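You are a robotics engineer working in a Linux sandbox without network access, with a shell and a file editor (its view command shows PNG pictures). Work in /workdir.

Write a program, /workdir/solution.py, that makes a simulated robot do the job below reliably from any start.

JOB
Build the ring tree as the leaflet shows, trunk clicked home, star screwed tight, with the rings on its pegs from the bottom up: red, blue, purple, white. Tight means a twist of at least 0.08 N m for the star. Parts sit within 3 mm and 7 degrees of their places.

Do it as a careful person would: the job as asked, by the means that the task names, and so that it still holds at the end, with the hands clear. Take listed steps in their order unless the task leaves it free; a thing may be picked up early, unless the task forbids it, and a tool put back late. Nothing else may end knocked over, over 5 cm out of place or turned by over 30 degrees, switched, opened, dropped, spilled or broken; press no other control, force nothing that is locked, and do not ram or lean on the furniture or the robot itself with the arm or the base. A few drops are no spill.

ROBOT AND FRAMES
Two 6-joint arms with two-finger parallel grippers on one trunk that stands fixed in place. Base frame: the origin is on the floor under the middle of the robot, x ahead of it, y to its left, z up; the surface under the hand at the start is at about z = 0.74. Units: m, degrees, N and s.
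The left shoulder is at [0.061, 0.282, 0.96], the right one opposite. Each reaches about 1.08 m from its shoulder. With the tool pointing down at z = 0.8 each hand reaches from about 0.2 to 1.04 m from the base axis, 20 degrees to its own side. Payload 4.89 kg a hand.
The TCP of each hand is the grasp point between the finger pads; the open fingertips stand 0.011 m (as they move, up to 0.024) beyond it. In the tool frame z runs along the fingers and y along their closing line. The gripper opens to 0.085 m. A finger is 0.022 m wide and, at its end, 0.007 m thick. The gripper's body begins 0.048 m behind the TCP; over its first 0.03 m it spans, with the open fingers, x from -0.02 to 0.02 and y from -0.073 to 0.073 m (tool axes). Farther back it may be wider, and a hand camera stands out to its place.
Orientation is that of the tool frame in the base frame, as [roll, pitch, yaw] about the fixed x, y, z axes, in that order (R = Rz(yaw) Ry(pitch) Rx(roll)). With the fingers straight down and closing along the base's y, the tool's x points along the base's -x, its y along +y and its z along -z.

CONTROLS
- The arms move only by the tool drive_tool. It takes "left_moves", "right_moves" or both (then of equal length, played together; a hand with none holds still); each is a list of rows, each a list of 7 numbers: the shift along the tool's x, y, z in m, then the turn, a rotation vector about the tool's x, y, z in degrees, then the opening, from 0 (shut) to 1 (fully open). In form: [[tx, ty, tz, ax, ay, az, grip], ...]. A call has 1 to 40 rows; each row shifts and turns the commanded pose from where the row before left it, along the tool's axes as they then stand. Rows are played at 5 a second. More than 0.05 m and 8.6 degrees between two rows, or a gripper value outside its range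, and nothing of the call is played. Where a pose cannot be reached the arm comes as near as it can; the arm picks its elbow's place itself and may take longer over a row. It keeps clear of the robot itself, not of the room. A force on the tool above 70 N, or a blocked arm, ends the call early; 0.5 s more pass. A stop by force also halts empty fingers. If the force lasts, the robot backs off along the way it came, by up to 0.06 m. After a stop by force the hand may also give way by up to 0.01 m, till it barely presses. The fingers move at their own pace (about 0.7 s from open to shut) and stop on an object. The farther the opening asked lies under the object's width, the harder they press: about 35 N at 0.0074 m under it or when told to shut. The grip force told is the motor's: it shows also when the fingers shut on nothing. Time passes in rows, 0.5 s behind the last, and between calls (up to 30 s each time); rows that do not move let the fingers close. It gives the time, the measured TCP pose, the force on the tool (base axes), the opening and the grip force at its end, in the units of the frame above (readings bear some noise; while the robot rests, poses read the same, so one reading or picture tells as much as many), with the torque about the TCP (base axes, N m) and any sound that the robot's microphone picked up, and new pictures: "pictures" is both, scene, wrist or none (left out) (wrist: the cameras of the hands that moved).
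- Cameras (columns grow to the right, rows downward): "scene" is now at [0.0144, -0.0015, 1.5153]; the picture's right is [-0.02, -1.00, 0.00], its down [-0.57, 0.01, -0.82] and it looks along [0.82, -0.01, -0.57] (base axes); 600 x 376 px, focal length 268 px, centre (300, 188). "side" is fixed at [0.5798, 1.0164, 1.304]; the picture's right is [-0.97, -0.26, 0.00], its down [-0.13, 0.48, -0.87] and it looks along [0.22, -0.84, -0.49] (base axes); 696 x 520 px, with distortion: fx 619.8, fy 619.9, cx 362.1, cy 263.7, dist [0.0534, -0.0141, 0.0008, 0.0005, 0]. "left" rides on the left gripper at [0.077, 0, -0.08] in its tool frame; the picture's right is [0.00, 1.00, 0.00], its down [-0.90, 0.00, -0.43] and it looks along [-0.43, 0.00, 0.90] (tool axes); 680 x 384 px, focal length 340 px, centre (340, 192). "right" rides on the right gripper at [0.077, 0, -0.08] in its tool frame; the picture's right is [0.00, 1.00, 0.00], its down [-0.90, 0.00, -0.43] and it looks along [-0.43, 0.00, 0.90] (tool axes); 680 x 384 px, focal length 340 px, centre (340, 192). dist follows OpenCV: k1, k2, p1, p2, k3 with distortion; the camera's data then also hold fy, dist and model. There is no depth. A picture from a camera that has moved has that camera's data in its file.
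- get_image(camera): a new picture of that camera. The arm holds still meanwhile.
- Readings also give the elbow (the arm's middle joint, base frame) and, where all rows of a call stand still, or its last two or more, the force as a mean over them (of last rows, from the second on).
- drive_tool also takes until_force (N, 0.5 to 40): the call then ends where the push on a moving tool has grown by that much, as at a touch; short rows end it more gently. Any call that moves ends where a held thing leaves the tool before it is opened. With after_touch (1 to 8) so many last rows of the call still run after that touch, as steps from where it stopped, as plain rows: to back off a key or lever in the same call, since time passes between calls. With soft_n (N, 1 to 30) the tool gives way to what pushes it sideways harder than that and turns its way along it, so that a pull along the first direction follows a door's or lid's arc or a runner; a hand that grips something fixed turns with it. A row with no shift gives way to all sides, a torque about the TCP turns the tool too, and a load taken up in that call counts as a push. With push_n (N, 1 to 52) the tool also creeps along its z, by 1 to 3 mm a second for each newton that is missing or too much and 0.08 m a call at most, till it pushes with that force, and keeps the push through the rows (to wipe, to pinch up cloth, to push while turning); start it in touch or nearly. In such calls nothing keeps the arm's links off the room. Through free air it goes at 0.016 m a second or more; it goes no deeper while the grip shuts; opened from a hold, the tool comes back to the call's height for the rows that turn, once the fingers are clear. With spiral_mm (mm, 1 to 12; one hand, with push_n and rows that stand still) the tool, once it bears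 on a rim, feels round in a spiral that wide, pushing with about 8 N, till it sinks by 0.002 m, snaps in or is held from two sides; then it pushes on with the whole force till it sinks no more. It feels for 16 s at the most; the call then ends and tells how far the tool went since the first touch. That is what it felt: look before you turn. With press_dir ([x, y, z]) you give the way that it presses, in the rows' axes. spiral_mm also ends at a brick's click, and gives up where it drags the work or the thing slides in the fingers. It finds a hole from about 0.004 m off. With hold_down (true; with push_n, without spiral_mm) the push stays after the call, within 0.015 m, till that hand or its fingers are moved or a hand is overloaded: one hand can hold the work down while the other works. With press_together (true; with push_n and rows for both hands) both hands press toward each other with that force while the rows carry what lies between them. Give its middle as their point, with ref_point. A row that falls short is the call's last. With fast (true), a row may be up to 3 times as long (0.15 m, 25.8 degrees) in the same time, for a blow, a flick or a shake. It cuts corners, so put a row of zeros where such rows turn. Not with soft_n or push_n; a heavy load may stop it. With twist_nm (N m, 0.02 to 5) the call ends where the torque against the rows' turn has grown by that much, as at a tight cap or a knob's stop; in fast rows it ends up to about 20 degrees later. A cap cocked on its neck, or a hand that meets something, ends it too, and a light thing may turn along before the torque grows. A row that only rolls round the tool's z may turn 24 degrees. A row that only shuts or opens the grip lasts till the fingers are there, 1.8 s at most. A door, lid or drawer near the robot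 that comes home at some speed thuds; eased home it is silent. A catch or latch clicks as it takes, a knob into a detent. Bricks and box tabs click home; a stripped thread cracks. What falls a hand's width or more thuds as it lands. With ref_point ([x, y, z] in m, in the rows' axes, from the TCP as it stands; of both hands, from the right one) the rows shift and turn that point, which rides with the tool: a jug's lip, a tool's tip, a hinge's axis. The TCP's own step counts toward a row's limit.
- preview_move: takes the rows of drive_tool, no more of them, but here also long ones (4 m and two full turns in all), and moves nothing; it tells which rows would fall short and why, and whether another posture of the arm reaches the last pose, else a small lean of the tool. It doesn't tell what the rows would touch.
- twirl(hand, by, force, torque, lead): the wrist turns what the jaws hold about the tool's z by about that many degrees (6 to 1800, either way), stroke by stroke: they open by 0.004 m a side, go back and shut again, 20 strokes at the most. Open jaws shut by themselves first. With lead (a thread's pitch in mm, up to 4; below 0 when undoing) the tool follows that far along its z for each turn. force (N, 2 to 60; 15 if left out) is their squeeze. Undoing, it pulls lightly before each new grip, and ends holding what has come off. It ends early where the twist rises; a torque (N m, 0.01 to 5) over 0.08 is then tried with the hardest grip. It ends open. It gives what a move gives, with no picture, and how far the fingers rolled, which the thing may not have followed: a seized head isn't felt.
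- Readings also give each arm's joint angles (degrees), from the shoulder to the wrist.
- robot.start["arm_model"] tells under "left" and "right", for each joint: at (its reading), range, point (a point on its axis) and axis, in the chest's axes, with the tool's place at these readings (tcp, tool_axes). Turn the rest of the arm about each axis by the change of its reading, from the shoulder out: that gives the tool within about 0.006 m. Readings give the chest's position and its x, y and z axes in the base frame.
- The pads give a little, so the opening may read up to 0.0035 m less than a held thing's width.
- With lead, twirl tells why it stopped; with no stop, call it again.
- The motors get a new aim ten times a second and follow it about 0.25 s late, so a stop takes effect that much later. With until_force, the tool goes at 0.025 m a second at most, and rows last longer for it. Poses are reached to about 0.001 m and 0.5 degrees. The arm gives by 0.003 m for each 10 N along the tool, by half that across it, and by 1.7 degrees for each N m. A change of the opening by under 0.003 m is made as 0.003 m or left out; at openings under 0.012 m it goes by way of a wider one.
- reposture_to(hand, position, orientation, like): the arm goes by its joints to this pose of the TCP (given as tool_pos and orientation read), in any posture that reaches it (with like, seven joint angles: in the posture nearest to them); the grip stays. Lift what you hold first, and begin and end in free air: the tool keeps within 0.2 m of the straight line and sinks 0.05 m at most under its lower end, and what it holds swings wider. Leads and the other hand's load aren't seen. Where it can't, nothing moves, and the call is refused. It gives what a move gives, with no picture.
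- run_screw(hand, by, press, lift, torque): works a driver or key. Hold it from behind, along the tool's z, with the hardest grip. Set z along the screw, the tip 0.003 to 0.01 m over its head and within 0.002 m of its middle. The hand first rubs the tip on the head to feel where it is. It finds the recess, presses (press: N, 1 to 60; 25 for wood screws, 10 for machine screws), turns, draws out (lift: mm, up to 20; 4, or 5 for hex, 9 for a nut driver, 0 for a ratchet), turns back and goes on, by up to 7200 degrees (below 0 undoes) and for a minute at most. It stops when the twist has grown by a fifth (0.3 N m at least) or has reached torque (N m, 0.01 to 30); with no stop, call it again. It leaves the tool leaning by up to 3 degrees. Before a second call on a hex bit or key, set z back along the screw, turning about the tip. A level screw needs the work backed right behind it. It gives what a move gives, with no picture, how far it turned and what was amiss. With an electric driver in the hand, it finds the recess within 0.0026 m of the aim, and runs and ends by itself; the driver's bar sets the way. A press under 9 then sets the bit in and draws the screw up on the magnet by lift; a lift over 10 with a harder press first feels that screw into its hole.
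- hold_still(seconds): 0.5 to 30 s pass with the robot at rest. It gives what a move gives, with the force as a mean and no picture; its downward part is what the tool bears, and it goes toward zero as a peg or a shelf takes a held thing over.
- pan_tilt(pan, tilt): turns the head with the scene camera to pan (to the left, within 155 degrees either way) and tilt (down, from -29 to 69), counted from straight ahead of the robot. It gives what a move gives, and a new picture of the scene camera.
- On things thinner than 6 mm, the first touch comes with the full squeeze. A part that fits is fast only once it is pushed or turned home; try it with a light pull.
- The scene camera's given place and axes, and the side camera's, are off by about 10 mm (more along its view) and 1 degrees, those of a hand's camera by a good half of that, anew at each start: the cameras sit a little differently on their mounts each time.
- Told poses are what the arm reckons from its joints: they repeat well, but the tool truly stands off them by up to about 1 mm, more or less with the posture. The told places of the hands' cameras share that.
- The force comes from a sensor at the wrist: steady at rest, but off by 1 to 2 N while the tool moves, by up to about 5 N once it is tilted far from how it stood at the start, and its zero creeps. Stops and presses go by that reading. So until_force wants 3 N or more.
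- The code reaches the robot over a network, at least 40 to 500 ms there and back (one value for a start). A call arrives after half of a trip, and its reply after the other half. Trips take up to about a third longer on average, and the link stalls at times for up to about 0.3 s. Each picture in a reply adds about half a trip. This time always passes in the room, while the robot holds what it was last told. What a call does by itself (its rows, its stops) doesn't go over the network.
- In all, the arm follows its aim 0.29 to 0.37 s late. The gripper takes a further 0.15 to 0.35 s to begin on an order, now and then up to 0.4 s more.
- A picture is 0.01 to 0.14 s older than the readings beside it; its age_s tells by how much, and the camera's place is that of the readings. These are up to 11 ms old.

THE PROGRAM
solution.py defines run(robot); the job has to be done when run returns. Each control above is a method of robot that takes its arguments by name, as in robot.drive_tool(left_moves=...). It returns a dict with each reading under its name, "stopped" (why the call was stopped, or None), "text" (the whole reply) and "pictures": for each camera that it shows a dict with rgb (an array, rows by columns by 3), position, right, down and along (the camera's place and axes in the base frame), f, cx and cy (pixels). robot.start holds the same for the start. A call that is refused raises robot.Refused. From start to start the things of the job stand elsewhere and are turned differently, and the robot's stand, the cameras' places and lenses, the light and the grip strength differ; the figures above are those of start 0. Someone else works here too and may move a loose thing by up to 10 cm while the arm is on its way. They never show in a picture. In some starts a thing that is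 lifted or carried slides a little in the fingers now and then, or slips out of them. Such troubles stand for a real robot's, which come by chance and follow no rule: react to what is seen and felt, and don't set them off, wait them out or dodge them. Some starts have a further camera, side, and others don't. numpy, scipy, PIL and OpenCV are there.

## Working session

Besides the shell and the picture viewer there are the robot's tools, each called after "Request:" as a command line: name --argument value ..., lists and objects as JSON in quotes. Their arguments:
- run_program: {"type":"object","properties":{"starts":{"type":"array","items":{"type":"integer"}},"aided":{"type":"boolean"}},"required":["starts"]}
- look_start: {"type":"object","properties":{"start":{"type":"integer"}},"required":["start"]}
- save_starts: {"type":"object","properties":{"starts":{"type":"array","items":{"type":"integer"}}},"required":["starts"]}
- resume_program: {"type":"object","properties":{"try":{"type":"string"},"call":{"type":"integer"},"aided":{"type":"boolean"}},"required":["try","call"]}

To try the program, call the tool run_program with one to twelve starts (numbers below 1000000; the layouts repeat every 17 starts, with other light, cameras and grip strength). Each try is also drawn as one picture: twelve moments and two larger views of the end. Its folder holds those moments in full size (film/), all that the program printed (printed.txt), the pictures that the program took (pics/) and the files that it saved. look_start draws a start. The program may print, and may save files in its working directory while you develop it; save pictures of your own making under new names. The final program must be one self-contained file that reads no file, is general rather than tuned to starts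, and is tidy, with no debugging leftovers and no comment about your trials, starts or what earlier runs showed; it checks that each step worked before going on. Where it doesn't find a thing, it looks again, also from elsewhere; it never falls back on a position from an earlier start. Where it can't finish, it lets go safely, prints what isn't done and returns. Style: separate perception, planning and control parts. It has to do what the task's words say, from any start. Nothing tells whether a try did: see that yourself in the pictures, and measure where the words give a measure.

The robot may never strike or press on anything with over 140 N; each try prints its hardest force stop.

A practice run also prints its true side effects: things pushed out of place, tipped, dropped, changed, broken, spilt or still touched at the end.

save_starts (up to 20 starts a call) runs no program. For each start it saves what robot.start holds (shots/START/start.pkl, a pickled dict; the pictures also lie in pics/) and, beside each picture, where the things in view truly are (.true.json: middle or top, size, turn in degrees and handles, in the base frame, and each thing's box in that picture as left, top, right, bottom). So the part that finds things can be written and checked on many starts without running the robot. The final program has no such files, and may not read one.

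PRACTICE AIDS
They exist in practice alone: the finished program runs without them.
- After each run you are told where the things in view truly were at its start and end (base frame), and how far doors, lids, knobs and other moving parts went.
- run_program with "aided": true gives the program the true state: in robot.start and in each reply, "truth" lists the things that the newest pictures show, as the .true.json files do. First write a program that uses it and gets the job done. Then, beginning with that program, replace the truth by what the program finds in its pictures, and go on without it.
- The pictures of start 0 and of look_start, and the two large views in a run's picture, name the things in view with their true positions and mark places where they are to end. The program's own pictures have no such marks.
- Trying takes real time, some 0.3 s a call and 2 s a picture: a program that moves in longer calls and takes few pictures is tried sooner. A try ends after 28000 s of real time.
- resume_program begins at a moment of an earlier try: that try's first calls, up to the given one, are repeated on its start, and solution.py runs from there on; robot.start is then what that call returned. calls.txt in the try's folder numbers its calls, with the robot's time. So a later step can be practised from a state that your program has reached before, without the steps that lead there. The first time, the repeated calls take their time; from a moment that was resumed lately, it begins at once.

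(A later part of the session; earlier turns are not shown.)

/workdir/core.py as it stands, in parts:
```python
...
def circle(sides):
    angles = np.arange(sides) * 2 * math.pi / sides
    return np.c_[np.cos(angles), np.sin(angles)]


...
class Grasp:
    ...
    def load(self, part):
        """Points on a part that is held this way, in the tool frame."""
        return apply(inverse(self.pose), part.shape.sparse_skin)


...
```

```bash
cd /workdir && cat src/p6_bench.py
```

```text
# ======================================================================================
# 5. Skills: looking, picking, placing, pressing and screwing
# ======================================================================================

SURVEY = {"left": [(0.66, 0.5, 30), (0.89, 0.5, 42), (0.89, 0.24, 42), (0.66, 0.24, 30)],
          "right": [(0.66, 0.02, 30), (0.89, 0.02, 42), (0.89, -0.24, 42), (0.66, -0.24, 30)]}
TABLE_BOX = (0.44, -0.5, TABLE_Z + 0.002), (1.16, 0.8, TABLE_Z + 0.08)
TOUCH = 6.0
TIGHT_TWIST, MOST_STROKES = 0.24, 20


class Moved(Trouble):
    """A part was found, but not as the plan had it."""


@dataclass
class Load:
    """A part in a hand, how it is held by now, and where it is bound."""
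    hand: Hand
    part: Part
    grasp: Grasp
    seat: Seat

    @property
    def pose(self):
        return self.hand.pose @ inverse(self.grasp.pose)

    @property
    def points(self):
        return self.grasp.load(self.part)

    @property
    def held(self):
        return self.grasp.width - 0.005 < self.hand.width < self.grasp.width + 0.003


class Bench:
    """The two hands, what is known of the parts, and the moves that keep that knowledge fresh."""

    def __init__(self, robot):
        self.hands = {side: Hand(robot, side) for side in SIDES}
        self.scene = Scene([], [], on_table(1.2, 0), None)
        self.load = None
        self.doubted = []
        self.swings = itertools.cycle((0, 30, -30))

    def things(self, *without):
        carried = [self.load.part] if self.load else []
        parts = [part for part in self.scene.tree + self.scene.loose if part not in (*without, *carried)]
        return as_things([*parts, Part("leaflet", self.scene.leaflet @ turn("y", LEAFLET_LEAN))])

    def space(self, hand, seat=None):
        return self.scene.space(hand.side, self.load and self.load.part, seat, self.hands[other_side(hand.side)].joints)

    # ---- getting about

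    def go(self, hand, goal):
        """Takes a hand through free air to a pose."""
        start, end = joints_for(hand.side, hand.pose, 3 * LEEWAY), joints_for(hand.side, goal, LEEWAY)
        points = self.load.points if self.load and self.load.hand is hand else None
        path = end is not None and self.space(hand).route(
            hand.joints if start is None else start, end, max(hand.opening, hand.width), points)
        if not path:
            raise Trouble(f"no free way for the {hand.side} hand")
        hand.travel(path, 0.045 if points is None else 0.035)

    def park(self, hand):
        if np.abs(hand.joints - parked(hand.side)).max() > 3:
            self.go(hand, arm_at(hand.side, parked(hand.side))[0])

    def use(self, side):
        """The hand on that side, once the other is out of its way."""
        self.park(self.hands[other_side(side)])
        return self.hands[side]

    def view_of(self, side, target, reach, slants, azimuths, headroom=0.05, unhidden=False):
        """A picture of a place, with open fingers unless they hold something; None if that hand can't get one."""
        hand = self.use(side)
        space = self.space(hand)
        space.floor += headroom
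        tools = viewpoints(space, hand.mount, target, reach, slants, azimuths, self.load and self.load.points)
        tools = [tool for tool in tools if not unhidden or space.sees((tool @ hand.mount)[:3, 3], target)]
        if not tools:
            return None
        if not self.load and self.space(hand).gap(hand.joints, FULL_OPENING) > ROOMY:
            hand.opening = FULL_OPENING
        self.go(hand, tools[0])
        return self.look_at_load() if self.load else hand.look()

    def views_round(self, target, reach, side=None, unhidden=False):
        """Up to three pictures of a place from different directions, by that hand or else the nearer one first."""
        def views(side):
            for swing in (0, 50, -50, 100, -100, 150, -150)[:7 if unhidden else 3]:
                azimuths = bearing(target - arm_origin(side)) + swing + np.array([0, -15, 15])
                yield self.view_of(side, target, reach, [45, 35, 55, 25], azimuths, unhidden=unhidden)

        side = side or ("left" if target[1] > 0 else "right")
        return itertools.islice(filter(None, itertools.chain(views(side), views(other_side(side)))), 3)

    # ---- looking the table over

    def overview(self, side, swing):
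        views = [self.view_of(side, (x, y, TABLE_Z), 0.37, [slant, slant + 10, slant - 10],
                              [swing, swing - 30, swing + 30] if self.scene.tree else [swing], 0.09)
                 for x, y, slant in SURVEY[side]]
        return [view for view in views if view]

    def calibrate(self, side, views):
        """Finds the camera's place on a hand, from the views so far and from two close ones of the base."""
        hand, base = self.hands[side], self.scene.tree[0]
        facing = bearing(base.middle - arm_origin(side))
        for slants, swings in (([25, 35, 50, 60], (-30, -15)), ([55, 45], (30, 15))):
            view = self.view_of(side, base.middle, 0.24, slants, [facing + swing for swing in swings])
            views += [view] if view else []
        seen = [(view, found[0].pose) for view in views for found in [sightings(view, ["base"])] if found]
        if seen:
            hand.mount, _ = calibrate_on_base(*zip(*seen))
        for view in views:
            view.mount = hand.mount

    def first_survey(self):
        """Finds the base, the leaflet and the parts, and calibrates the hands' cameras on the way."""
        scene, views = self.scene, {side: [] for side in SIDES}
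        for swing in itertools.islice(self.swings, 3):
            for side in SIDES:
                views[side] += self.overview(side, swing)
                self.hands[side].mount = calibrate_on_fingers(views[side])
            self.take_stock(views["left"] + views["right"])
            leaflet = find_leaflet(views["left"] + views["right"], scene.loose) if scene.loose else None
            if scene.tree and leaflet is not None:
                break
        if not (scene.tree and scene.loose):
            raise Trouble("the kit isn't in sight")
        behind = skins(scene.tree + scene.loose)[:, 0].max() + 0.03
        scene.leaflet = on_table(behind, scene.tree[0].middle[1]) if leaflet is None else leaflet
        for side in ("right", "left"):
            self.calibrate(side, views[side])
        self.take_stock(views["left"] + views["right"])
        if scene.missing():
            self.survey()
        self.check_colours()
        scene.area = ConvexHull(skins(scene.tree + scene.loose)[:, :2])

    def take_stock(self, views):
        parts = find_parts(views, KIT, self.things(*self.scene.tree, *self.scene.loose))
        self.scene.tree = [part for part in parts if part.kind == "base"]
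        self.scene.loose = [part for part in parts if part.kind != "base"]
        self.read_colours(views)

    def read_colours(self, views):
        for ring in (part for part in self.scene.loose if part.kind == "ring"):
            votes = sum(band_votes(view, ring.pose, self.things(ring)) for view in views if view.shows(ring.middle))
            ring.colour_votes = ring.colour_votes / 2 + votes
        self.scene.name_rings()

    def recolour(self, view, part):
        """Takes in what a close view tells of a part's colour; tells whether that has changed its name."""
        name = part.name
        if part.kind == "ring":
            part.colour_votes = part.colour_votes + 3 * band_votes(view, part.pose, self.things(part))
            self.scene.name_rings()
        return part.name != name

    def check_colours(self):
        """Takes close views of each loose ring whose colour isn't sure."""
        for part in self.scene.loose:
            views = self.views_round(part.middle, 0.2, unhidden=True)
            while part.colour_unsure and (view := next(views, None)):
                self.recolour(view, part)

    def survey(self):
        """Looks the table over again, twice if a part stays missing, and finds the tree and the loose parts anew."""
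        scene, views = self.scene, []
        for swing in itertools.islice(self.swings, 2):
            views += self.overview("left", swing) + self.overview("right", swing)
            self.move_tree(find_tree(views, scene.tree))
            scene.loose = [part for part in scene.loose if part not in self.doubted]
            scene.loose = [confirm(views, replace(part, score=1.0), self.things(part)) for part in scene.loose]
            scene.loose = [part for part in scene.loose if part.score > GOOD_SCORE or self.view_showing(part, [])]
            self.hunt(views, *TABLE_BOX)
            if scene.missing():
                foot = scene.tree[0].pose[:3, 3]
                views += self.views_round(foot + 0.1 * UP, 0.32)
                self.hunt(views, foot - (0.14, 0.14, 0), foot + (0.14, 0.14, 0.28))
            scene.loose += find_parts(views, scene.missing(), self.things(), scene.tree + scene.loose)
            self.read_colours(views)
            if not scene.missing():
                break
        self.check_colours()

    def hunt(self, views, low, high):
        """Finds missing parts where the views show something unknown within a box, and adds close views of each."""
        for paint in LOOKALIKES:
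            dead_ends = []
            while len(dead_ends) < 2 and (kinds := [kind for kind in self.scene.missing() if paint_of(kind) == paint]):
                things = self.things()
                clouds = [cloud for cloud in stray_clouds(views, paint, things, low, high)
                          if all(np.linalg.norm(cloud.mean(axis=0) - spot) > 0.03 for spot in dead_ends)]
                if not clouds:
                    break
                close = list(self.views_round(clouds[0].mean(axis=0), 0.26, unhidden=True))
                views += close
                part = close and identify(views, close, kinds, clouds[0], things)
                if part and could_rest(part, self.scene.tree + self.scene.loose):
                    self.scene.loose.append(part)
                else:
                    dead_ends.append(clouds[0].mean(axis=0))

    def move_tree(self, fit):
        if fit.score < 0.8 * PRESENT:
            raise Trouble("the tree isn't where it was")
        change = fit.pose @ inverse(self.scene.tree[0].pose)
        for part in self.scene.tree:
            part.pose = change @ part.pose

    def look_at_tree(self, views, host=None):
        """Corrects the tree's pose, and that of a bough within its play; tells whether the views show enough for it."""
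        fit = follow_tree(views, self.scene.tree, self.things(*self.scene.tree))
        if fit.edges >= 30:
            self.move_tree(fit)
        if host and host.kind in BOUGH_LENGTHS:
            host.pose = follow_bough(views, host, self.things(host)).pose
        return fit.edges >= 30

    def view_showing(self, part, views, side=None):
        """A view that bears out a part's pose: one of those given, or else a new one from near by; or None."""
        near = self.views_round(part.middle, 0.22, side, unhidden=part.kind == "ring")
        return next((view for view in itertools.chain(views, near) if bears_out(view, part, self.things(part))), None)

    # ---- picking up

    def pick(self, plan):
        hand, part, grasp = self.use(plan.side), plan.part, plan.grasp
        hand.opening = grasp.opening
        self.go(hand, plan.approach)
        self.look_before_grasp(hand.look(), part)
        above, goal = hand.pose, part.pose @ plan.twin @ grasp.pose
        try:
            if all(hand.feel(goal, TOUCH, 0.004) and distance(hand.pose, goal) > 0.002 for _ in range(2)):
                raise Trouble(f"something is in the way to the {part.name}")
            view = hand.look()
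            if presence(view, part.kind, part.pose, self.things(part)) < 0.6 * GOOD_SCORE:
                raise Trouble(f"the {part.name} isn't between the fingers")
            if self.recolour(view, part):
                raise Moved(f"the ring is a {part.name}")
            held_at = centred(inverse(part.pose @ plan.twin) @ hand.pose, grasp.pose)
            load = Load(hand, part, replace(grasp, pose=held_at), plan.seat)
            hand.grip(grasp.width - 0.01)
            if not load.held:
                hand.grip(grasp.opening)
                raise Trouble(f"the fingers missed the {part.name}")
            self.load = load
        finally:
            hand.slide(above)

    def drag(self, plan):
        """Pinches a part and draws it over the table."""
        hand, part, grasp = self.use(plan.side), plan.part, plan.grasp
        hand.opening = grasp.opening
        self.go(hand, plan.approach)
        above, goal = hand.look().tool, part.pose @ grasp.pose
        if all(hand.feel(goal, TOUCH, 0.004) and distance(hand.pose, goal) > 0.004 for _ in range(2)):
            hand.slide(above)
            raise Trouble(f"something is in the way to the {part.name}")
        hand.grip(grasp.width - 0.022)
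        if hand.width > max(0.004, hand.opening + 0.002):
            hand.feel(raised(plan.seat.pose @ grasp.pose, 0.002), 2 * TOUCH, stride=0.005)
            part.pose = hand.pose @ inverse(grasp.pose)
        hand.grip(grasp.opening)
        self.back_off(hand)

    def look_before_grasp(self, view, part):
        fit = locate(view, part.kind, part.pose, 0.008, (0,), self.things(part))
        if fit.score < PRESENT:
            raise Trouble(f"the {part.name} isn't where it was")
        strayed = np.linalg.norm(apply(fit.pose, part.shape.skin) - part.skin, axis=1).max()
        part.pose = fit.pose
        if self.recolour(view, part) or strayed > 0.006:
            raise Moved(f"the {part.name} isn't as the plan had it")

    # ---- putting down

    def look_at_load(self):
        """Takes a picture and finds the held part in it."""
        load = self.load
        view = load.hand.look()
        if not load.held:
            raise Trouble(f"the {load.part.name} slipped out")
        fit = follow_load(view, load.part.kind, load.pose, self.things())
        if fit.good:
            load.grasp = replace(load.grasp, pose=inverse(fit.pose) @ view.tool)
        view.carried = [(load.part.shape, load.pose)]
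        return view

    def line_up(self, seat, turned):
        """Brings the held part right over its seat."""
        load, hand = self.load, self.load.hand

        def over_seat(height):
            return raised(seat.pose @ turned @ load.grasp.pose, height)

        if seat.kind == "trunk" and seat.host:
            facing = bearing(over_seat(0)[:3, 2])
            view = self.view_of(hand.side, seat.host.middle, 0.26, [45, 35, 55], [facing, facing - 25, facing + 25], 0)
            if view:
                self.look_at_tree([view])
        self.go(hand, over_seat(seat.entry + STAGING))
        views = []
        for leeway in (1, 1, 1, 1.3, 1.6, 2):
            views.append(self.look_at_load())
            if seat.host and not self.look_at_tree(views[:1] + views[1:][-1:], seat.host) and len(views) == 1:
                self.look_past_load(over_seat(seat.entry + STAGING))
            goal = over_seat(seat.entry + HOVER)
            if self.space(hand, seat).gap_along(over_seat(0), goal, load.grasp.opening, LEEWAY, GRAZING) < GRAZING:
                raise Trouble(f"the {load.part.name} can't be put down the way it is held")
            miss = distance(load.pose, goal @ inverse(load.grasp.pose))
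            if max(miss / 0.0009, angle_between(hand.pose, goal) / 0.8) < leeway * (1 if seat.host else 3):
                return
            hand.slide(goal, 0.012)
        raise Trouble(f"the {load.part.name} won't line up")

    def look_past_load(self, staging):
        """Looks at the tree from both sides of a pose from which the held part hides it."""
        hand, views = self.load.hand, []
        for aside in (staging @ shift(y=0.055), staging @ shift(y=-0.055)):
            if self.space(hand).gap_at(aside, hand.width, self.load.points) >= ROOMY:
                self.go(hand, aside)
                views.append(self.look_at_load())
        if views:
            self.look_at_tree(views)
        self.go(hand, staging)

    def thread(self, seat, turned):
        """Steps a held bough over the trunk's end, too gently to tilt it in the fingers; tells if it got over.

        The chamfer pushes it toward the middle. The flat end doesn't, and then it is tried a little to each side.
        """
        hand = self.load.hand
        start = raised(seat.pose @ turned @ self.load.grasp.pose, seat.entry - STUD_LENGTH + 0.002)
        asides = [0.0018 * sign * seat.pose[:3, axis] for axis in (0, 1) for sign in (1, -1)]
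        idle, highest = hand.weigh(hand.pose), 0.0
        hand.feel(start, TOUCH, stride=0.0012)
        for _ in range(60):
            push = hand.weigh(raised(hand.pose, -0.0012)) - idle
            if push[2] < 2.8:
                if hand.height < start[2, 3] - 0.009:
                    return True
                continue
            highest = max(highest, hand.height)
            if np.linalg.norm(push[:2]) > 1 or hand.height < highest - 0.0012:
                hand.slide(shift(*apply(turn("z", bearing(push)), (0.0009, 0, 0.002))) @ hand.pose)
            elif asides:
                hand.slide(shift(*asides.pop(0)) @ start)
            else:
                break
        return False

    def lower(self, seat, turned):
        """Lowers the held part onto its seat, giving way sideways and feeling for the way in; tells if it got there."""
        load, hand = self.load, self.load.hand
        floor, stalls = (seat.pose @ turned @ load.grasp.pose)[2, 3], 0
        yielding = {"soft_n": 2} if seat.host else {}
        push = 6 if np.linalg.norm(load.grasp.pose[:2, 3]) > 0.035 else 9
        for _ in range(16):
            before = hand.height - floor
            if stalls == 0:
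                crawl = before > seat.entry - 0.012 or before < 0.02
                depth = min(before + 0.001 if crawl else before - 0.005, 0.034 if crawl else 0.09)
                hand.feel(raised(hand.pose, -depth), TOUCH, stride=0.0012 if crawl else 0.0024, **yielding)
            else:
                hand.press(push, 2, **yielding if stalls == 1 else {"spiral_mm": 4})
            left = hand.height - floor
            if not load.held:
                raise Trouble(f"the {load.part.name} slipped out")
            stalls = 0 if before - left > 0.002 else stalls + 1
            seated = stalls > bool(seat.host) and left < 0.007 and not seat.screws
            if left < 0.0028 or seated:
                return True
            if stalls > 2 * bool(seat.host):
                break
        return False

    def lift_off(self, seat, turned):
        """Draws the held part back up, gently, till it is clear of its seat."""
        hand = self.load.hand
        clear = (seat.pose @ turned @ self.load.grasp.pose)[2, 3] + seat.entry + HOVER
        for _ in range(6):
            if hand.height < clear:
                hand.feel(raised(hand.pose, min(0.09, clear + 0.003 - hand.height)), 10, stride=0.0024, soft_n=2)

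    def release(self):
        """Opens the fingers and draws the hand back. The part counts as on the tree once it is seen on its seat."""
        load, self.load = self.load, None
        part, hand, seat = load.part, load.hand, load.seat
        part.pose = min((seat.pose @ turned for turned in seat.turns), key=lambda pose: angle_between(pose, load.pose))
        hand.grip(load.grasp.opening)
        self.back_off(hand)
        if seat.host:
            view = self.view_showing(part, [hand.look()], hand.side)
            if not view:
                raise Trouble(f"the {part.name} isn't on its seat")
            self.scene.loose.remove(part)
            self.scene.tree.append(part)
            part.pose = part.pose if seat.screws else seat.pose
            self.look_at_tree([view], part)

    def back_off(self, hand):
        way = self.space(hand).way_out(hand.pose, hand.opening, LEEWAY, least=0.0005, lengths=(0.07, 0.1))
        hand.slide(way[0] if way else raised(hand.pose, 0.07))

    def put(self, seat, turned):
        """Puts the held part on a seat."""
        self.load.seat = seat
        for _ in range(2):
            self.line_up(seat, turned)
            if (not seat.threads or self.thread(seat, turned)) and self.lower(seat, turned):
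                if seat.screws:
                    self.screw_stroke(self.load.hand, self.load.pose[:3, 3])
                return self.release()
            self.lift_off(seat, turned)
        raise Trouble(f"the {self.load.part.name} won't go down")

    def carry_out(self, plan):
        """Moves a part; till that has worked, its pose is doubted and the hold counts as failed."""
        hold, self.doubted = (plan.side, plan.grasp), [plan.part]
        self.scene.failures[hold] += 1
        if plan.drags:
            self.drag(plan)
        else:
            self.pick(plan)
            self.put(plan.seat, plan.turned)
            self.scene.failures[hold] -= 1
        if plan.drags or plan.seat.tips:
            self.survey()
        self.doubted = []

    # ---- after trouble

    def free_hands(self):
        """Brings both hands into free air, with nothing in them."""
        load = self.load
        if load and not load.held:
            if load.seat.host and np.linalg.norm((load.pose - load.seat.pose)[:2, 3]) < 0.03:
                with suppress(Trouble):
                    self.release()
            else:
                self.load = None
                load.hand.grip(load.grasp.opening)
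        for hand in self.hands.values():
            if self.space(hand).gap(hand.joints, hand.opening) < ROOMY:
                self.back_off(hand)
        if self.load:
            self.set_aside()

    def set_aside(self):
        """Puts the held part on a free spot of the table."""
        load, scene = self.load, self.scene
        self.look_at_load()
        space = self.space(load.hand)
        kind = load.part.kind
        for height, rest in itertools.product((0, 0.006), (lying(kind), laid(kind, load.pose))):
            for pose in itertools.islice(scene.free_places(load.part, rest, scene.tree), 80):
                seat = Seat(kind, raised(pose, height))
                placing = plan_place(space, seat, load.grasp)
                if placing:
                    return self.put(seat, placing[1])
        raise Trouble(f"there is no place to put the {load.part.name} down")

    def withdraw(self):
        """Lets go of anything held, where need be on whatever lies under it, and takes both hands clear."""
        with suppress(Trouble):
            self.free_hands()
        with suppress(Trouble):
            if self.load:
                load, self.load = self.load, None
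                load.hand.feel(raised(load.hand.pose, TABLE_Z - apply(load.hand.pose, load.points)[:, 2].min()), TOUCH)
                load.hand.grip(load.grasp.opening)
                self.back_off(load.hand)
        for hand in self.hands.values():
            with suppress(Trouble):
                self.park(hand)

    # ---- the trunk and the star

    def hover_over_trunk(self, tools, opening):
        """Takes the hand that gets there best to over one of the poses, given in the trunk's frame."""
        trunk, options = self.scene.tree[1], []
        for side, tool in itertools.product(SIDES, tools):
            joints = joints_for(side, raised(trunk.pose @ tool, 0.03), LEEWAY)
            if joints is not None and self.scene.space(side).gap(joints, opening) > TIGHT:
                options.append((strain(joints), side, tool))
        if not options:
            raise Trouble("the top of the trunk is out of reach")
        _, side, tool = min(options, key=lambda option: option[0])
        hand = self.use(side)
        hand.opening = opening
        self.go(hand, raised(trunk.pose @ tool, 0.03))
        self.look_at_tree([hand.look()])
        return hand, trunk.pose @ tool

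    def click_trunk(self):
        """Presses the trunk down with shut fingers, harder and harder, till it snaps into the socket."""
        if any("snap" in hand.sounds for hand in self.hands.values()):
            return
        top = shift(z=TRUNK_LENGTH + STUD_LENGTH + fingertip(0))
        hand, tool = self.hover_over_trunk([top @ aim(yaw, 0) for yaw in range(0, 360, 15)], 0.0)
        hand.slide(raised(tool, 0.01))
        if hand.feel(raised(tool, -0.004), 4, 0.014):
            for force in (20, 30, 40, 48, 52):
                if "snap" not in hand.sounds:
                    hand.press(force, 2)
        hand.slide(raised(tool, 0.03))
        if "snap" not in hand.sounds:
            raise Trouble("the trunk didn't click")

    @staticmethod
    def screw_stroke(hand, centre):
        """Turns the held star clockwise by up to half a turn; tells whether it has come tight."""
        idle = hand.torque[2]
        if hand.roll_to(90) < 5 or not hand.spin(centre, hand.roll_to(90), 5, push_n=4, twist_nm=0.1):
            return False
        for _ in range(20):
            hand.spin(centre, 1.5, 1)
            if hand.torque[2] - idle > TIGHT_TWIST:
                return True
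        return False

    def tighten_star(self):
        """Screws the star down, half a turn at a time, till the twist shows that it is tight."""
        trunk, star = self.scene.tree[1], next(part for part in self.scene.tree if part.kind == "star")
        grasp, opening = STEPS[-1].seat(self.scene.tree).grasps[0], 0.07
        hand, tool = self.hover_over_trunk(
            [inverse(trunk.pose) @ star.pose @ twin @ grasp.pose for twin in symmetries("star")], opening)
        centre = tool[:3, 3]
        try:
            for _ in range(MOST_STROKES):
                hand.slide(tool, 0.008)
                hand.grip(0)
                if abs(hand.width - grasp.width) > 0.003:
                    raise Trouble("the fingers missed the star")
                tight = self.screw_stroke(hand, centre)
                star.pose = make_pose(star.pose[:3, 3], (hand.pose @ inverse(grasp.pose))[:3, :3])
                if tight:
                    star.pose[:3, 3] = apply(trunk.pose, (0, 0, TRUNK_LENGTH + 0.001))
                    return
                hand.grip(opening)
                hand.pose = hand.measured_pose
                hand.spin(centre, -180, 23)
                tool = shift(*centre) @ aim(bearing(-hand.pose[:3, 0]), 0)
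            raise Trouble("the star won't come tight")
        finally:
            hand.grip(opening)
            self.back_off(hand)
```

```bash
cd /workdir && cat src/p7_job.py && cat dev_log.py && cat dev_prev.py
```

```text
# ======================================================================================
# 6. The job
# ======================================================================================

class Job:
    """Works through the leaflet, and gets back on track after trouble."""

    MOST_TRIES, MOST_REPEATS = 18, 6

    def __init__(self, robot):
        self.bench = Bench(robot)
        self.scene = self.bench.scene
        self.done = set()

    def build(self):
        self.bench.first_survey()
        self.persist(self.prepare)
        for _ in range(3):
            for step in STEPS:
                if step not in self.done:
                    self.persist(self.advance, step)
                    self.done.add(step)
                    self.scene.failures.clear()
            self.persist(self.inspect)
            if len(self.done) == len(STEPS):
                return
        raise Trouble("parts don't stay on the tree")

    def persist(self, action, *arguments):
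        """Repeats an action till it tells that it is done, and looks things over anew after each trouble."""
        unsure, reasons = False, ["it took too many moves"]
        for _ in range(self.MOST_TRIES):
            try:
                if unsure:
                    self.bench.free_hands()
                    self.bench.survey()
                unsure = False
                if action(*arguments):
                    return
            except Trouble as trouble:
                unsure = not isinstance(trouble, Moved)
                reasons.append(str(trouble))
                if unsure and reasons[-self.MOST_REPEATS:].count(str(trouble)) == self.MOST_REPEATS:
                    break
        raise Trouble(reasons[-1])

    def prepare(self):
        """Makes one move toward having the base and all parts where the hands can work; tells when they are."""
        base, site = self.scene.tree[0], self.scene.site()
        if site is None:
            raise Trouble("there is no place to build the tree")
        plan = self.scene.timely_move(site)
        if plan is None and distance(site, base.pose) < 0.001:
            base.pose = site
            return True
        plan = plan or self.scene.direct(base, Seat("base", site))
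        if plan is None:
            raise Trouble("the base can't be brought within reach")
        self.bench.carry_out(plan)
        return False

    def advance(self, step):
        """Makes one move toward a step; tells when it is done."""
        if not self.scene.has(step):
            plan = self.scene.plan(step)
            if plan is None:
                self.bench.doubted = self.scene.parts_for(step)
                raise Trouble(f"no {step.name} was found within reach")
            self.bench.carry_out(plan)
            if plan.seat.host is None:
                return False
        if step.kind == "trunk":
            self.bench.click_trunk()
        if step.kind == "star":
            self.bench.tighten_star()
        return True

    def inspect(self):
        """Looks whether the rings and the star are still on the tree, and takes back the steps of any that aren't."""
        bench, tree = self.bench, self.scene.tree
        views = list(bench.views_round(tree[1].middle, 0.34))
        if views:
            bench.look_at_tree(views)
        lost = [part for part in tree if part.kind in ("ring", "star") and not bench.view_showing(part, views)]
        if lost:
            self.scene.tree = [part for part in tree if part not in lost]
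            self.done = {step for step in self.done if self.scene.has(step)}
            bench.survey()
        return True


def run(robot):
    job = Job(robot)
    try:
        job.build()
        print("The ring tree is built, its trunk clicked home and its star tight.")
    except Trouble as trouble:
        print(f"Stopped because {trouble}. Not done:", "; ".join(str(step) for step in STEPS if step not in job.done))
    finally:
        job.bench.withdraw()


# ---- development hooks
import pickle as _pk, time as _time, traceback as _tb
_LOG = open("log.txt", "w", buffering=1)
_VIEWS, _FITS, _T = [], [], [0.0]
np.set_printoptions(precision=4, suppress=True, linewidth=200)
def say(*a): print("%6.1f" % _T[0], *a, file=_LOG)
def _delta(a, b):
    return "d(mm)=%s r=%s" % (((b[:3, 3] - a[:3, 3]) * 1000).round(1), Rotation.from_matrix(b[:3, :3] @ a[:3, :3].T).as_rotvec(degrees=True).round(1))
_look = Hand.look
def _look2(self):
    before = self.pose; v = _look(self); v.number = len(_VIEWS); v.truth = _LAST[0].get('truth')
    _VIEWS.append({k: x for k, x in v.__dict__.items() if k != "rgb"}); cv2.imwrite("v%03d.png" % v.number, v.rgb[..., ::-1])
    say("   look", self.side[0], "v%d" % v.number, "call", _CALLS[0], _delta(before, v.tool), "re", (self.reading_error * 1000).round(1), "w", self.width)
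    return v
Hand.look = _look2
_CALLS, _LAST = [0], [None]
_init = Hand.__init__
class _Counting:
    def __init__(s, r): s.r = r
    def __getattr__(s, n):
        a = getattr(s.r, n)
        if n in ("drive_tool", "get_image", "hold_still", "twirl", "pan_tilt"):
            def f(**k):
                _CALLS[0] += 1
                _LAST[0] = a(**k)
                return _LAST[0]
            return f
        return a
def _init2(self, robot, side): _init(self, _Counting(robot), side)
Hand.__init__ = _init2
_play = Hand.play
def _play2(self, poses, **o):
    goal = poses[-1]; r = _play(self, poses, **o); _T[0] = self.reply["time_s"]
    extra = {k: v for k, v in self.reply.items() if not k.startswith(("left", "right", "chest", "head")) and k not in ("time_s", "text", "pictures", "stopped", "truth", "taken", "stops so far") and not k.startswith("stopped in") and v}
    if r or o or extra or len(poses) == 2:
        say("   play", self.side[0], len(poses), {k: v for k, v in o.items() if k != "press_dir"}, "stop:", r and r.replace("stopped in ", "").replace("the force on the tool changed by as much as was asked", "TOUCH").split(";")[0], "off", ((self.measured_pose - goal)[:3, 3] * 1000).round(1), "z %.4f" % (self.height - TABLE_Z), "F", self.force.round(1), "Tz %.3f" % self.torque[2], "j6 %.0f" % self.joints[5], "w", self.width, extra or "")
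    return r
Hand.play = _play2
def _wrap_fit(name, pose_of, kinds_of):
    f = globals()[name]
    def g(*a, **k):
        views = a[0] if isinstance(a[0], list) else [a[0]]
        before = pose_of(a).copy(); fit = f(*a, **k)
        if _QUIET[0] == 0:
            pieces = kinds_of(a, before)
            say("  ", name, pieces[0][0], "v", [v.number for v in views], "sc %.2f sn %.2f n %d" % (fit.score, fit.snug, fit.edges), _delta(before, fit.pose))
            _FITS.append((name, [(v.number, v.mount) for v in views], pieces, before, fit.pose, fit.score))
        return fit
    globals()[name] = g
_QUIET = [0]
_sightings = sightings
def sightings(*a, **k):
    _QUIET[0] += 1
    try: return _sightings(*a, **k)
    finally: _QUIET[0] -= 1
_wrap_fit("locate", lambda a: a[2], lambda a, b: [(a[1], np.eye(4))])
_wrap_fit("follow_load", lambda a: a[2], lambda a, b: [(a[1], np.eye(4))])
_wrap_fit("follow_tree", lambda a: a[1][0].pose, lambda a, b: [(p.kind, inverse(b) @ p.pose) for p in a[1]])
_wrap_fit("follow_bough", lambda a: a[1].pose, lambda a, b: [(a[1].kind, np.eye(4))])
_find_parts = find_parts
def find_parts(views, *a, **k):
    r = _find_parts(views, *a, **k)
    if r: say("FOUND v", [v.number for v in views], len(r), "; ".join("%s %.3f %.3f s%.2f" % (p.kind, *p.middle[:2], p.score) + (" %s" % p.colour_votes.round(0) if p.kind == "ring" else "") for p in r))
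    return r
_identify = identify
def identify(views, close, kinds, cloud, others):
    r = _identify(views, close, kinds, cloud, others)
    T = [t for v in close for t in v.truth or [] if r and r.kind.split()[-1] in t['name']]
    t = min(T, key=lambda t: np.linalg.norm(r.middle - t['centre']), default=None)
    say("HUNT", kinds, "at", cloud.mean(axis=0).round(3), "v", [v.number for v in close], r and (r.kind, r.middle.round(3), "lean %.0f" % lean(r.pose)), t and ("err", ((r.middle - t['centre']) * 1000).round(), t['tilt']))
    return r
_fit_stray = fit_stray
def fit_stray(views, kind, cloud, others):
    fit = _fit_stray(views, kind, cloud, others)
    say("   stray", kind, "sc %.2f sn %.2f share %.2f" % (fit.score, fit.snug, fit.share))
    for v in views: _FITS.append(("stray", [(v.number, v.mount)], [(kind, np.eye(4))], fit.pose, fit.pose, fit.score))
    return fit
_survey = Bench.survey
def _survey2(self):
    keep_state(self, "s%03d" % _CALLS[0]); say("SURVEY call", _CALLS[0], "doubted", [p.name for p in self.doubted]); _survey(self); say("SURVEYED missing", dict(self.scene.missing()))
Bench.survey = _survey2
_pick = Bench.pick
def _pick2(self, plan):
    g = plan.grasp
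    keep_state(self, "s%03d" % _CALLS[0])
    say("PICK", plan.part.name, plan.part.middle[:2].round(3), plan.side, "tilt", round(180 - lean(g.pose)), "cam", "low" if g.pose[2, 0] <= 1e-6 else "high", "at", g.pose[:3, 3].round(3), "cost %.1f" % plan.cost, "to", plan.seat.host.kind if plan.seat.host else plan.seat.pose[:2, 3].round(3), "call", _CALLS[0])
    return _pick(self, plan)
Bench.pick = _pick2
_drag = Bench.drag
def _drag2(self, plan):
    tool = plan.part.pose @ plan.grasp.pose
    keep_state(self, "s%03d" % _CALLS[0])
    say("DRAG", plan.part.name, plan.part.middle.round(3), plan.side, "tilt", round(180 - lean(tool)), "az", round(bearing(tool[:3, 2])), "w %.3f" % plan.grasp.width, "cost %.1f" % plan.cost, "by", (plan.seat.pose - plan.part.pose)[:2, 3].round(3), "call", _CALLS[0])
    return _drag(self, plan)
Bench.drag = _drag2
_tinit = Trouble.__init__
def _tinit2(self, *a):
    Exception.__init__(self, *a); say("TROUBLE", *a)
Trouble.__init__ = _tinit2
def _save(bench=None):
    _pk.dump((_VIEWS, _FITS), open("fits.pkl", "wb"))
def keep_state(bench, name):
    s = bench.scene
    _pk.dump(dict(tree=[(p.kind, p.pose, p.colour, p.colour_votes, p.score) for p in s.tree], loose=[(p.kind, p.pose, p.colour, p.colour_votes, p.score) for p in s.loose], leaflet=s.leaflet, area=s.area.points, mounts={k: h.mount for k, h in bench.hands.items()}, sounds={k: h.sounds for k, h in bench.hands.items()}, calls=_CALLS[0]), open(name + ".pkl", "wb"))
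def load_state(bench, path):
    d, s = _pk.load(open(path, "rb")), bench.scene
    s.tree, s.loose = ([Part(k, p, sc, v, c) for k, p, c, v, sc in d[n]] for n in ("tree", "loose"))
    s.leaflet, s.area = d["leaflet"], ConvexHull(d["area"])
    for k, h in bench.hands.items(): h.mount, h.sounds = d["mounts"][k], d["sounds"][k]
    _CALLS[0] = d["calls"]

_presence = presence
def presence(view, kind, pose, others=()):
    r = _presence(view, kind, pose, others)
    say("   presence", kind, "v%d" % view.number, "%.2f" % r, band_votes(view, pose, others).round(1) if kind == "ring" else "")
    return r
_run = run
def run(robot):
    t0 = _time.process_time()
    try:
        _run(robot)
    except Exception:
        say(_tb.format_exc()); print("CRASH")
    say("END cpu %.0f calls %d" % (_time.process_time() - t0, _CALLS[0]))
    _save()


def run(robot):
    import pickle
    rng = np.random.default_rng(1); out = []
    for side in SIDES:
        hand = Hand(robot, side)
        home = np.array([10, 25, 75, 110, 90, 0.0])
        hand.travel([hand.joints, home], 0.045)
        for k in range(170):
            j = home + rng.uniform(-1, 1, 6) * (0, 0, 10, 0, 0, 0)
            j[3] = rng.uniform(40, 200); j[5] = rng.uniform(-168, 168)
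            j[4] = rng.uniform(120, 158) if k % 5 else rng.uniform(22, 45)
            if k == 0: j = np.array([25.367, 45.868, 70.379, 141.265, 147.343, -118.619])
            rows, pose = [], hand.pose
            for s in np.linspace(0, 1, 13)[1:]:
                f = arm_at(side, home + s * (j - home))[0]; st, pose = inverse(pose) @ f, f
                rows.append([*map(float, st[:3, 3]), *map(float, Rotation.from_matrix(st[:3, :3]).as_rotvec(degrees=True)), 1.0])
            try: r = robot.preview_move(**{side + "_moves": rows}); t = {a: b for a, b in r.items() if a != "pictures"}
            except robot.Refused as e: t = {"text": "REFUSED " + str(e)}
            out.append((side, j, t))
        hand.travel([home, parked(side)], 0.045)
    pickle.dump(out, open("prev.pkl", "wb"))
```

```bash
cd /workdir && python3 - <<'E'
import pickle, numpy as np
np.set_printoptions(precision=0, suppress=True, linewidth=200)
d=pickle.load(open('runs/030_start0/prev.pkl','rb'))
for s,j,t in sorted(d,key=lambda x:(x[0],x[1][3])):
    if t['text']!='every row is in reach':
        print(s,j,t['text'][:150].replace('\n',' '))
import matplotlib
E
python3 -c "import matplotlib; print(matplotlib.__version__)"; sed -n 1,140p src/p1_geometry.py
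```

```text
left [ 10.  25.  78.  51. 155.  61.] left hand would fall short: row 12 (row 12: the arm would meet the robot's body; short by 0.013 m and 4.0 degrees; no clear posture reaches the last p
left [ 10.  25.  69.  86. 152.  37.] left hand would fall short: row 12 (row 12: the arm would meet the robot's body; short by 0.014 m and 3.0 degrees; no clear posture reaches the last p
left [  10.   25.   79.  108.  157. -127.] left hand would fall short: row 11, 12 (row 11: the arm would meet the robot's body; short by 0.016 m and 9.0 degrees; no clear posture reaches the la
left [ 10.  25.  68. 127. 151.  47.] left hand would fall short: row 11, 12 (row 11: the arm would meet the robot's body; short by 0.004 m and 1.0 degrees; no clear posture reaches the la
left [  10.   25.   77.  138.  155. -112.] left hand would fall short: row 11, 12 (row 11: the arm would meet the robot's body; short by 0.011 m and 4.0 degrees; no clear posture reaches the la
left [  25.   46.   70.  141.  147. -119.] left hand would fall short: row 12 (row 12: the arm would meet the robot's body; short by 0.003 m and 4.0 degrees; no clear posture reaches the last p
left [  10.   25.   69.  146.  149. -117.] left hand would fall short: row 12 (row 12: the arm would meet the robot's body; short by 0.02 m and 6.0 degrees; no clear posture reaches the last po
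left [ 10.  25.  84. 164. 155.  38.] left hand would fall short: row 11, 12 (row 11: the arm would meet the robot's body; short by 0.003 m and 1.0 degrees; no clear posture reaches the la
left [ 10.  25.  67. 169. 155.  96.] left hand would fall short: row 12 (row 12: the arm would meet the robot's body; short by 0.023 m and 9.0 degrees; no clear posture reaches the last p
right [  10.   25.   81.   46.  157. -130.] right hand would fall short: row 12 (row 12: the arm would meet the robot's body; short by 0.017 m and 18.0 degrees; no clear posture reaches the last
right [ 10.  25.  73.  48. 154.  71.] right hand would fall short: row 12 (row 12: the arm would meet the robot's body; short by 0.011 m and 3.0 degrees; no clear posture reaches the last 
right [ 10.  25.  81.  52. 156.  89.] right hand would fall short: row 12 (row 12: the arm would meet the robot's body; short by 0.006 m and 2.0 degrees; no clear posture reaches the last 
right [  10.   25.   77.   62.  155. -117.] right hand would fall short: row 12 (row 12: the arm would meet the robot's body; short by 0.016 m and 13.0 degrees; no clear posture reaches the last
right [  10.   25.   71.   63.  157. -159.] right hand would fall short: row 11, 12 (row 11: the arm would meet the robot's body; short by 0.006 m and 5.0 degrees; another posture of the arm rea
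right [ 10.  25.  69.  92. 156. -94.] right hand would fall short: row 12 (row 12: the arm would meet the robot's body; short by 0.013 m and 5.0 degrees; no clear posture reaches the last 
right [  10.   25.   80.  120.  155. -112.] right hand would fall short: row 11, 12 (row 11: the arm would meet the robot's body; short by 0.006 m and 3.0 degrees; no clear posture reaches the l
right [  10.   25.   82.  131.  149. -108.] right hand would fall short: row 12 (row 12: the arm would meet the robot's body; short by 0.009 m and 4.0 degrees; no clear posture reaches the last 
right [ 10.  25.  72. 131. 147.  60.] right hand would fall short: row 12 (row 12: the arm would meet the robot's body; short by 0.007 m and 2.0 degrees; no clear posture reaches the last 
right [ 10.  25.  69. 138. 155.  74.] right hand would fall short: row 11, 12 (row 11: the arm would meet the robot's body; short by 0.022 m and 7.0 degrees; no clear posture reaches the l
right [  25.   46.   70.  141.  147. -119.] right hand would fall short: row 12 (row 12: the arm would meet the robot's body; short by 0.003 m and 4.0 degrees; no clear posture reaches the last 
right [  10.   25.   71.  161.  157. -109.] right hand would fall short: row 11, 12 (row 11: the arm would meet the robot's body; short by 0.015 m and 4.0 degrees; no clear posture reaches the l
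right [  10.   25.   71.  168.  157. -102.] right hand would fall short: row 11, 12 (row 11: the arm would meet the robot's body; short by 0.009 m and 2.0 degrees; no clear posture reaches the l
right [ 10.  25.  67. 172. 156.  56.] right hand would fall short: row 11, 12 (row 11: the arm would meet the robot's body; short by 0.033 m and 10.0 degrees; no clear posture reaches the 
right [ 10.  25.  72. 173. 157.  78.] right hand would fall short: row 11, 12 (row 11: the arm would meet the robot's body; short by 0.031 m and 11.0 degrees; no clear posture reaches the 
right [ 10.  25.  80. 178. 156.  97.] right hand would fall short: row 12 (row 12: the arm would meet the robot's body; short by 0.027 m and 12.0 degrees; no clear posture reaches the last
right [  10.   25.   65.  181.  154. -122.] right hand would fall short: row 11, 12 (row 11: the arm would meet the robot's body; short by 0.015 m and 3.0 degrees; no clear posture reaches the l
"""Builds the ring tree with two arms.

Parts of this file:
  1. Geometry and the shapes of the kit and of the hand.
  2. Perception: fits those shapes to the pictures of the hands' cameras.
  3. Planning: reach, clearance, grasps and paths.
  4. Control: the arms' moves.
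  5. Skills: looking, picking, placing, pressing and screwing.
  6. The job, step by step as on the leaflet.

Lengths are in metres, angles in degrees, poses are 4 x 4 matrices in the base frame.
"""
import heapq
import itertools
import math
from collections import Counter
from contextlib import suppress
from dataclasses import dataclass, field, replace
from functools import cache, cached_property

import cv2
import numpy as np
from scipy import ndimage
from scipy.optimize import least_squares, linear_sum_assignment
from scipy.spatial import ConvexHull, cKDTree
from scipy.spatial.transform import Rotation

# ======================================================================================
# 1. Geometry and shapes
# ======================================================================================

UP = np.array([0.0, 0.0, 1.0])
TABLE_Z = 0.74
ROOM_Y = (-0.56, 0.85)
LEAFLET_WIDTH, LEAFLET_LEAN = 0.42, 20.0


def shift(x=0.0, y=0.0, z=0.0):
    pose = np.eye(4)
    pose[:3, 3] = x, y, z
    return pose


def turn(axis, degrees):
    i, j = {"x": (1, 2), "y": (2, 0), "z": (0, 1)}[axis]
    c, s = math.cos(math.radians(degrees)), math.sin(math.radians(degrees))
    pose = np.eye(4)
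    pose[i, i], pose[i, j], pose[j, i], pose[j, j] = c, -s, s, c
    return pose


def make_pose(position, rotation):
    pose = shift(*position)
    pose[:3, :3] = rotation
    return pose


def twist(step):
    """The pose for a shift (step[:3]) and a rotation vector in radians (step[3:])."""
    return make_pose(step[:3], Rotation.from_rotvec(step[3:]).as_matrix())


def inverse(pose):
    return np.linalg.inv(pose)


def apply(pose, points):
    return np.asarray(points) @ pose[:3, :3].T + pose[:3, 3]


def unit(vector):
    return vector / np.linalg.norm(vector)


def raised(pose, height):
    return shift(z=height) @ pose


def distance(a, b):
    return float(np.linalg.norm(a[:3, 3] - b[:3, 3]))


def angle_between(a, b):
    cosine = (np.sum(a[:3, :3] * b[:3, :3]) - 1) / 2
    return math.degrees(math.acos(min(1.0, max(-1.0, cosine))))


def bearing(vector):
    return math.degrees(math.atan2(vector[1], vector[0]))


def lean(pose):
    """The angle between a pose's z axis and the vertical."""
    return math.degrees(math.acos(min(1.0, max(-1.0, pose[2, 2]))))


def aim(azimuth, tilt, roll=0.0):
    """A tool that points down, tilted toward the azimuth; with roll 0 its camera is on the low side."""
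    return turn("z", azimuth) @ turn("y", 180 - tilt) @ turn("z", roll)


def thinned(points, spacing):
    """One of the points for each cell of a grid."""
    cells = np.round(points / spacing).astype(np.int64) @ (1 << 40, 1 << 20, 1)
    return points[np.unique(cells, return_index=True)[1]]


class Shape:
    """A surface made of lofts: triangles for what it hides, edge samples for its outline."""

    def __init__(self, *lofts):
        triangles, paints, edges, skin = [], [], [], []
        for rings, band_paints in lofts:
            rings = np.array(rings)
            following = np.roll(rings, -1, axis=1)
            normals = np.cross(following[1:] - rings[:-1], rings[1:] - following[:-1])
            normals /= np.linalg.norm(normals, axis=2, keepdims=True)
            closed = np.allclose(rings[0], rings[-1])
            for i, j in np.ndindex(normals.shape[:2]):
                a, b, c, d = rings[i, j], following[i, j], following[i + 1, j], rings[i + 1, j]
                for triangle in ((a, b, c), (a, c, d)):
                    if np.linalg.norm(np.cross(triangle[1] - a, triangle[2] - a)) > 1e-10:
                        triangles.append(triangle)
                        paints.append(band_paints[i])
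                for near, far in zip(self._across(a, d, b, c), self._across(b, c, a, d)):
                    skin += list(self._across(near, far, near, far))
                edges += [(p, d - a, normals[i, j - 1], normals[i, j], False) for p in self._along(a, d)]
                if i > 0 or closed:
                    seam = band_paints[i - 1] != band_paints[i]
                    edges += [(p, b - a, normals[i - 1, j], normals[i, j], seam) for p in self._along(a, b)]
        self.triangles, self.paints = np.array(triangles), np.array(paints)
        self.points, tangents, self.normal_a, self.normal_b, seams = map(np.array, zip(*edges))
        self.tangents = tangents / np.linalg.norm(tangents, axis=1, keepdims=True)
        self.creases = seams | (np.sum(self.normal_a * self.normal_b, axis=1) < 0.5)
        skin = np.array(skin)
        self.skin = thinned(skin, 0.004)
        self.sparse_skin = thinned(self.skin, 0.006)
        self.low, self.high = skin.min(axis=0), skin.max(axis=0)

    @staticmethodTraceback (most recent call last):
  File "<stdin>", line 7, in <module>
ModuleNotFoundError: No module named 'matplotlib'
Traceback (most recent call last):
  File "<string>", line 1, in <module>
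    import matplotlib; print(matplotlib.__version__)
    ^^^^^^^^^^^^^^^^^
ModuleNotFoundError: No module named 'matplotlib'
```

```bash
cd /workdir && python3 - <<'E'
import pickle, numpy as np, cv2
np.set_printoptions(precision=0, suppress=True, linewidth=200)
d=pickle.load(open('runs/030_start0/prev.pkl','rb'))
img=np.full((520,1400,3),255,np.uint8)
for k,(col,lo,hi) in enumerate(((5,-180,180),(3,30,210))):
  for s,j,t in d:
    if j[4]<100: continue
    ok=t['text']=='every row is in reach'
    x=int(700*k+20+(j[col]-lo)/(hi-lo)*660); y=int(500-(j[4]-118)*12)
    cv2.circle(img,(x,y),5,(0,160,0) if ok else (0,0,255),-1 if s=='left' else 1)
for v in (120,130,140,145,150,155):
    y=int(500-(v-118)*12); cv2.line(img,(0,y),(1400,y),(200,200,200)); cv2.putText(img,str(v),(0,y),0,0.4,(0,0,0))
cv2.imwrite('v/a.png',img)
E
```

```text
(no output)
```

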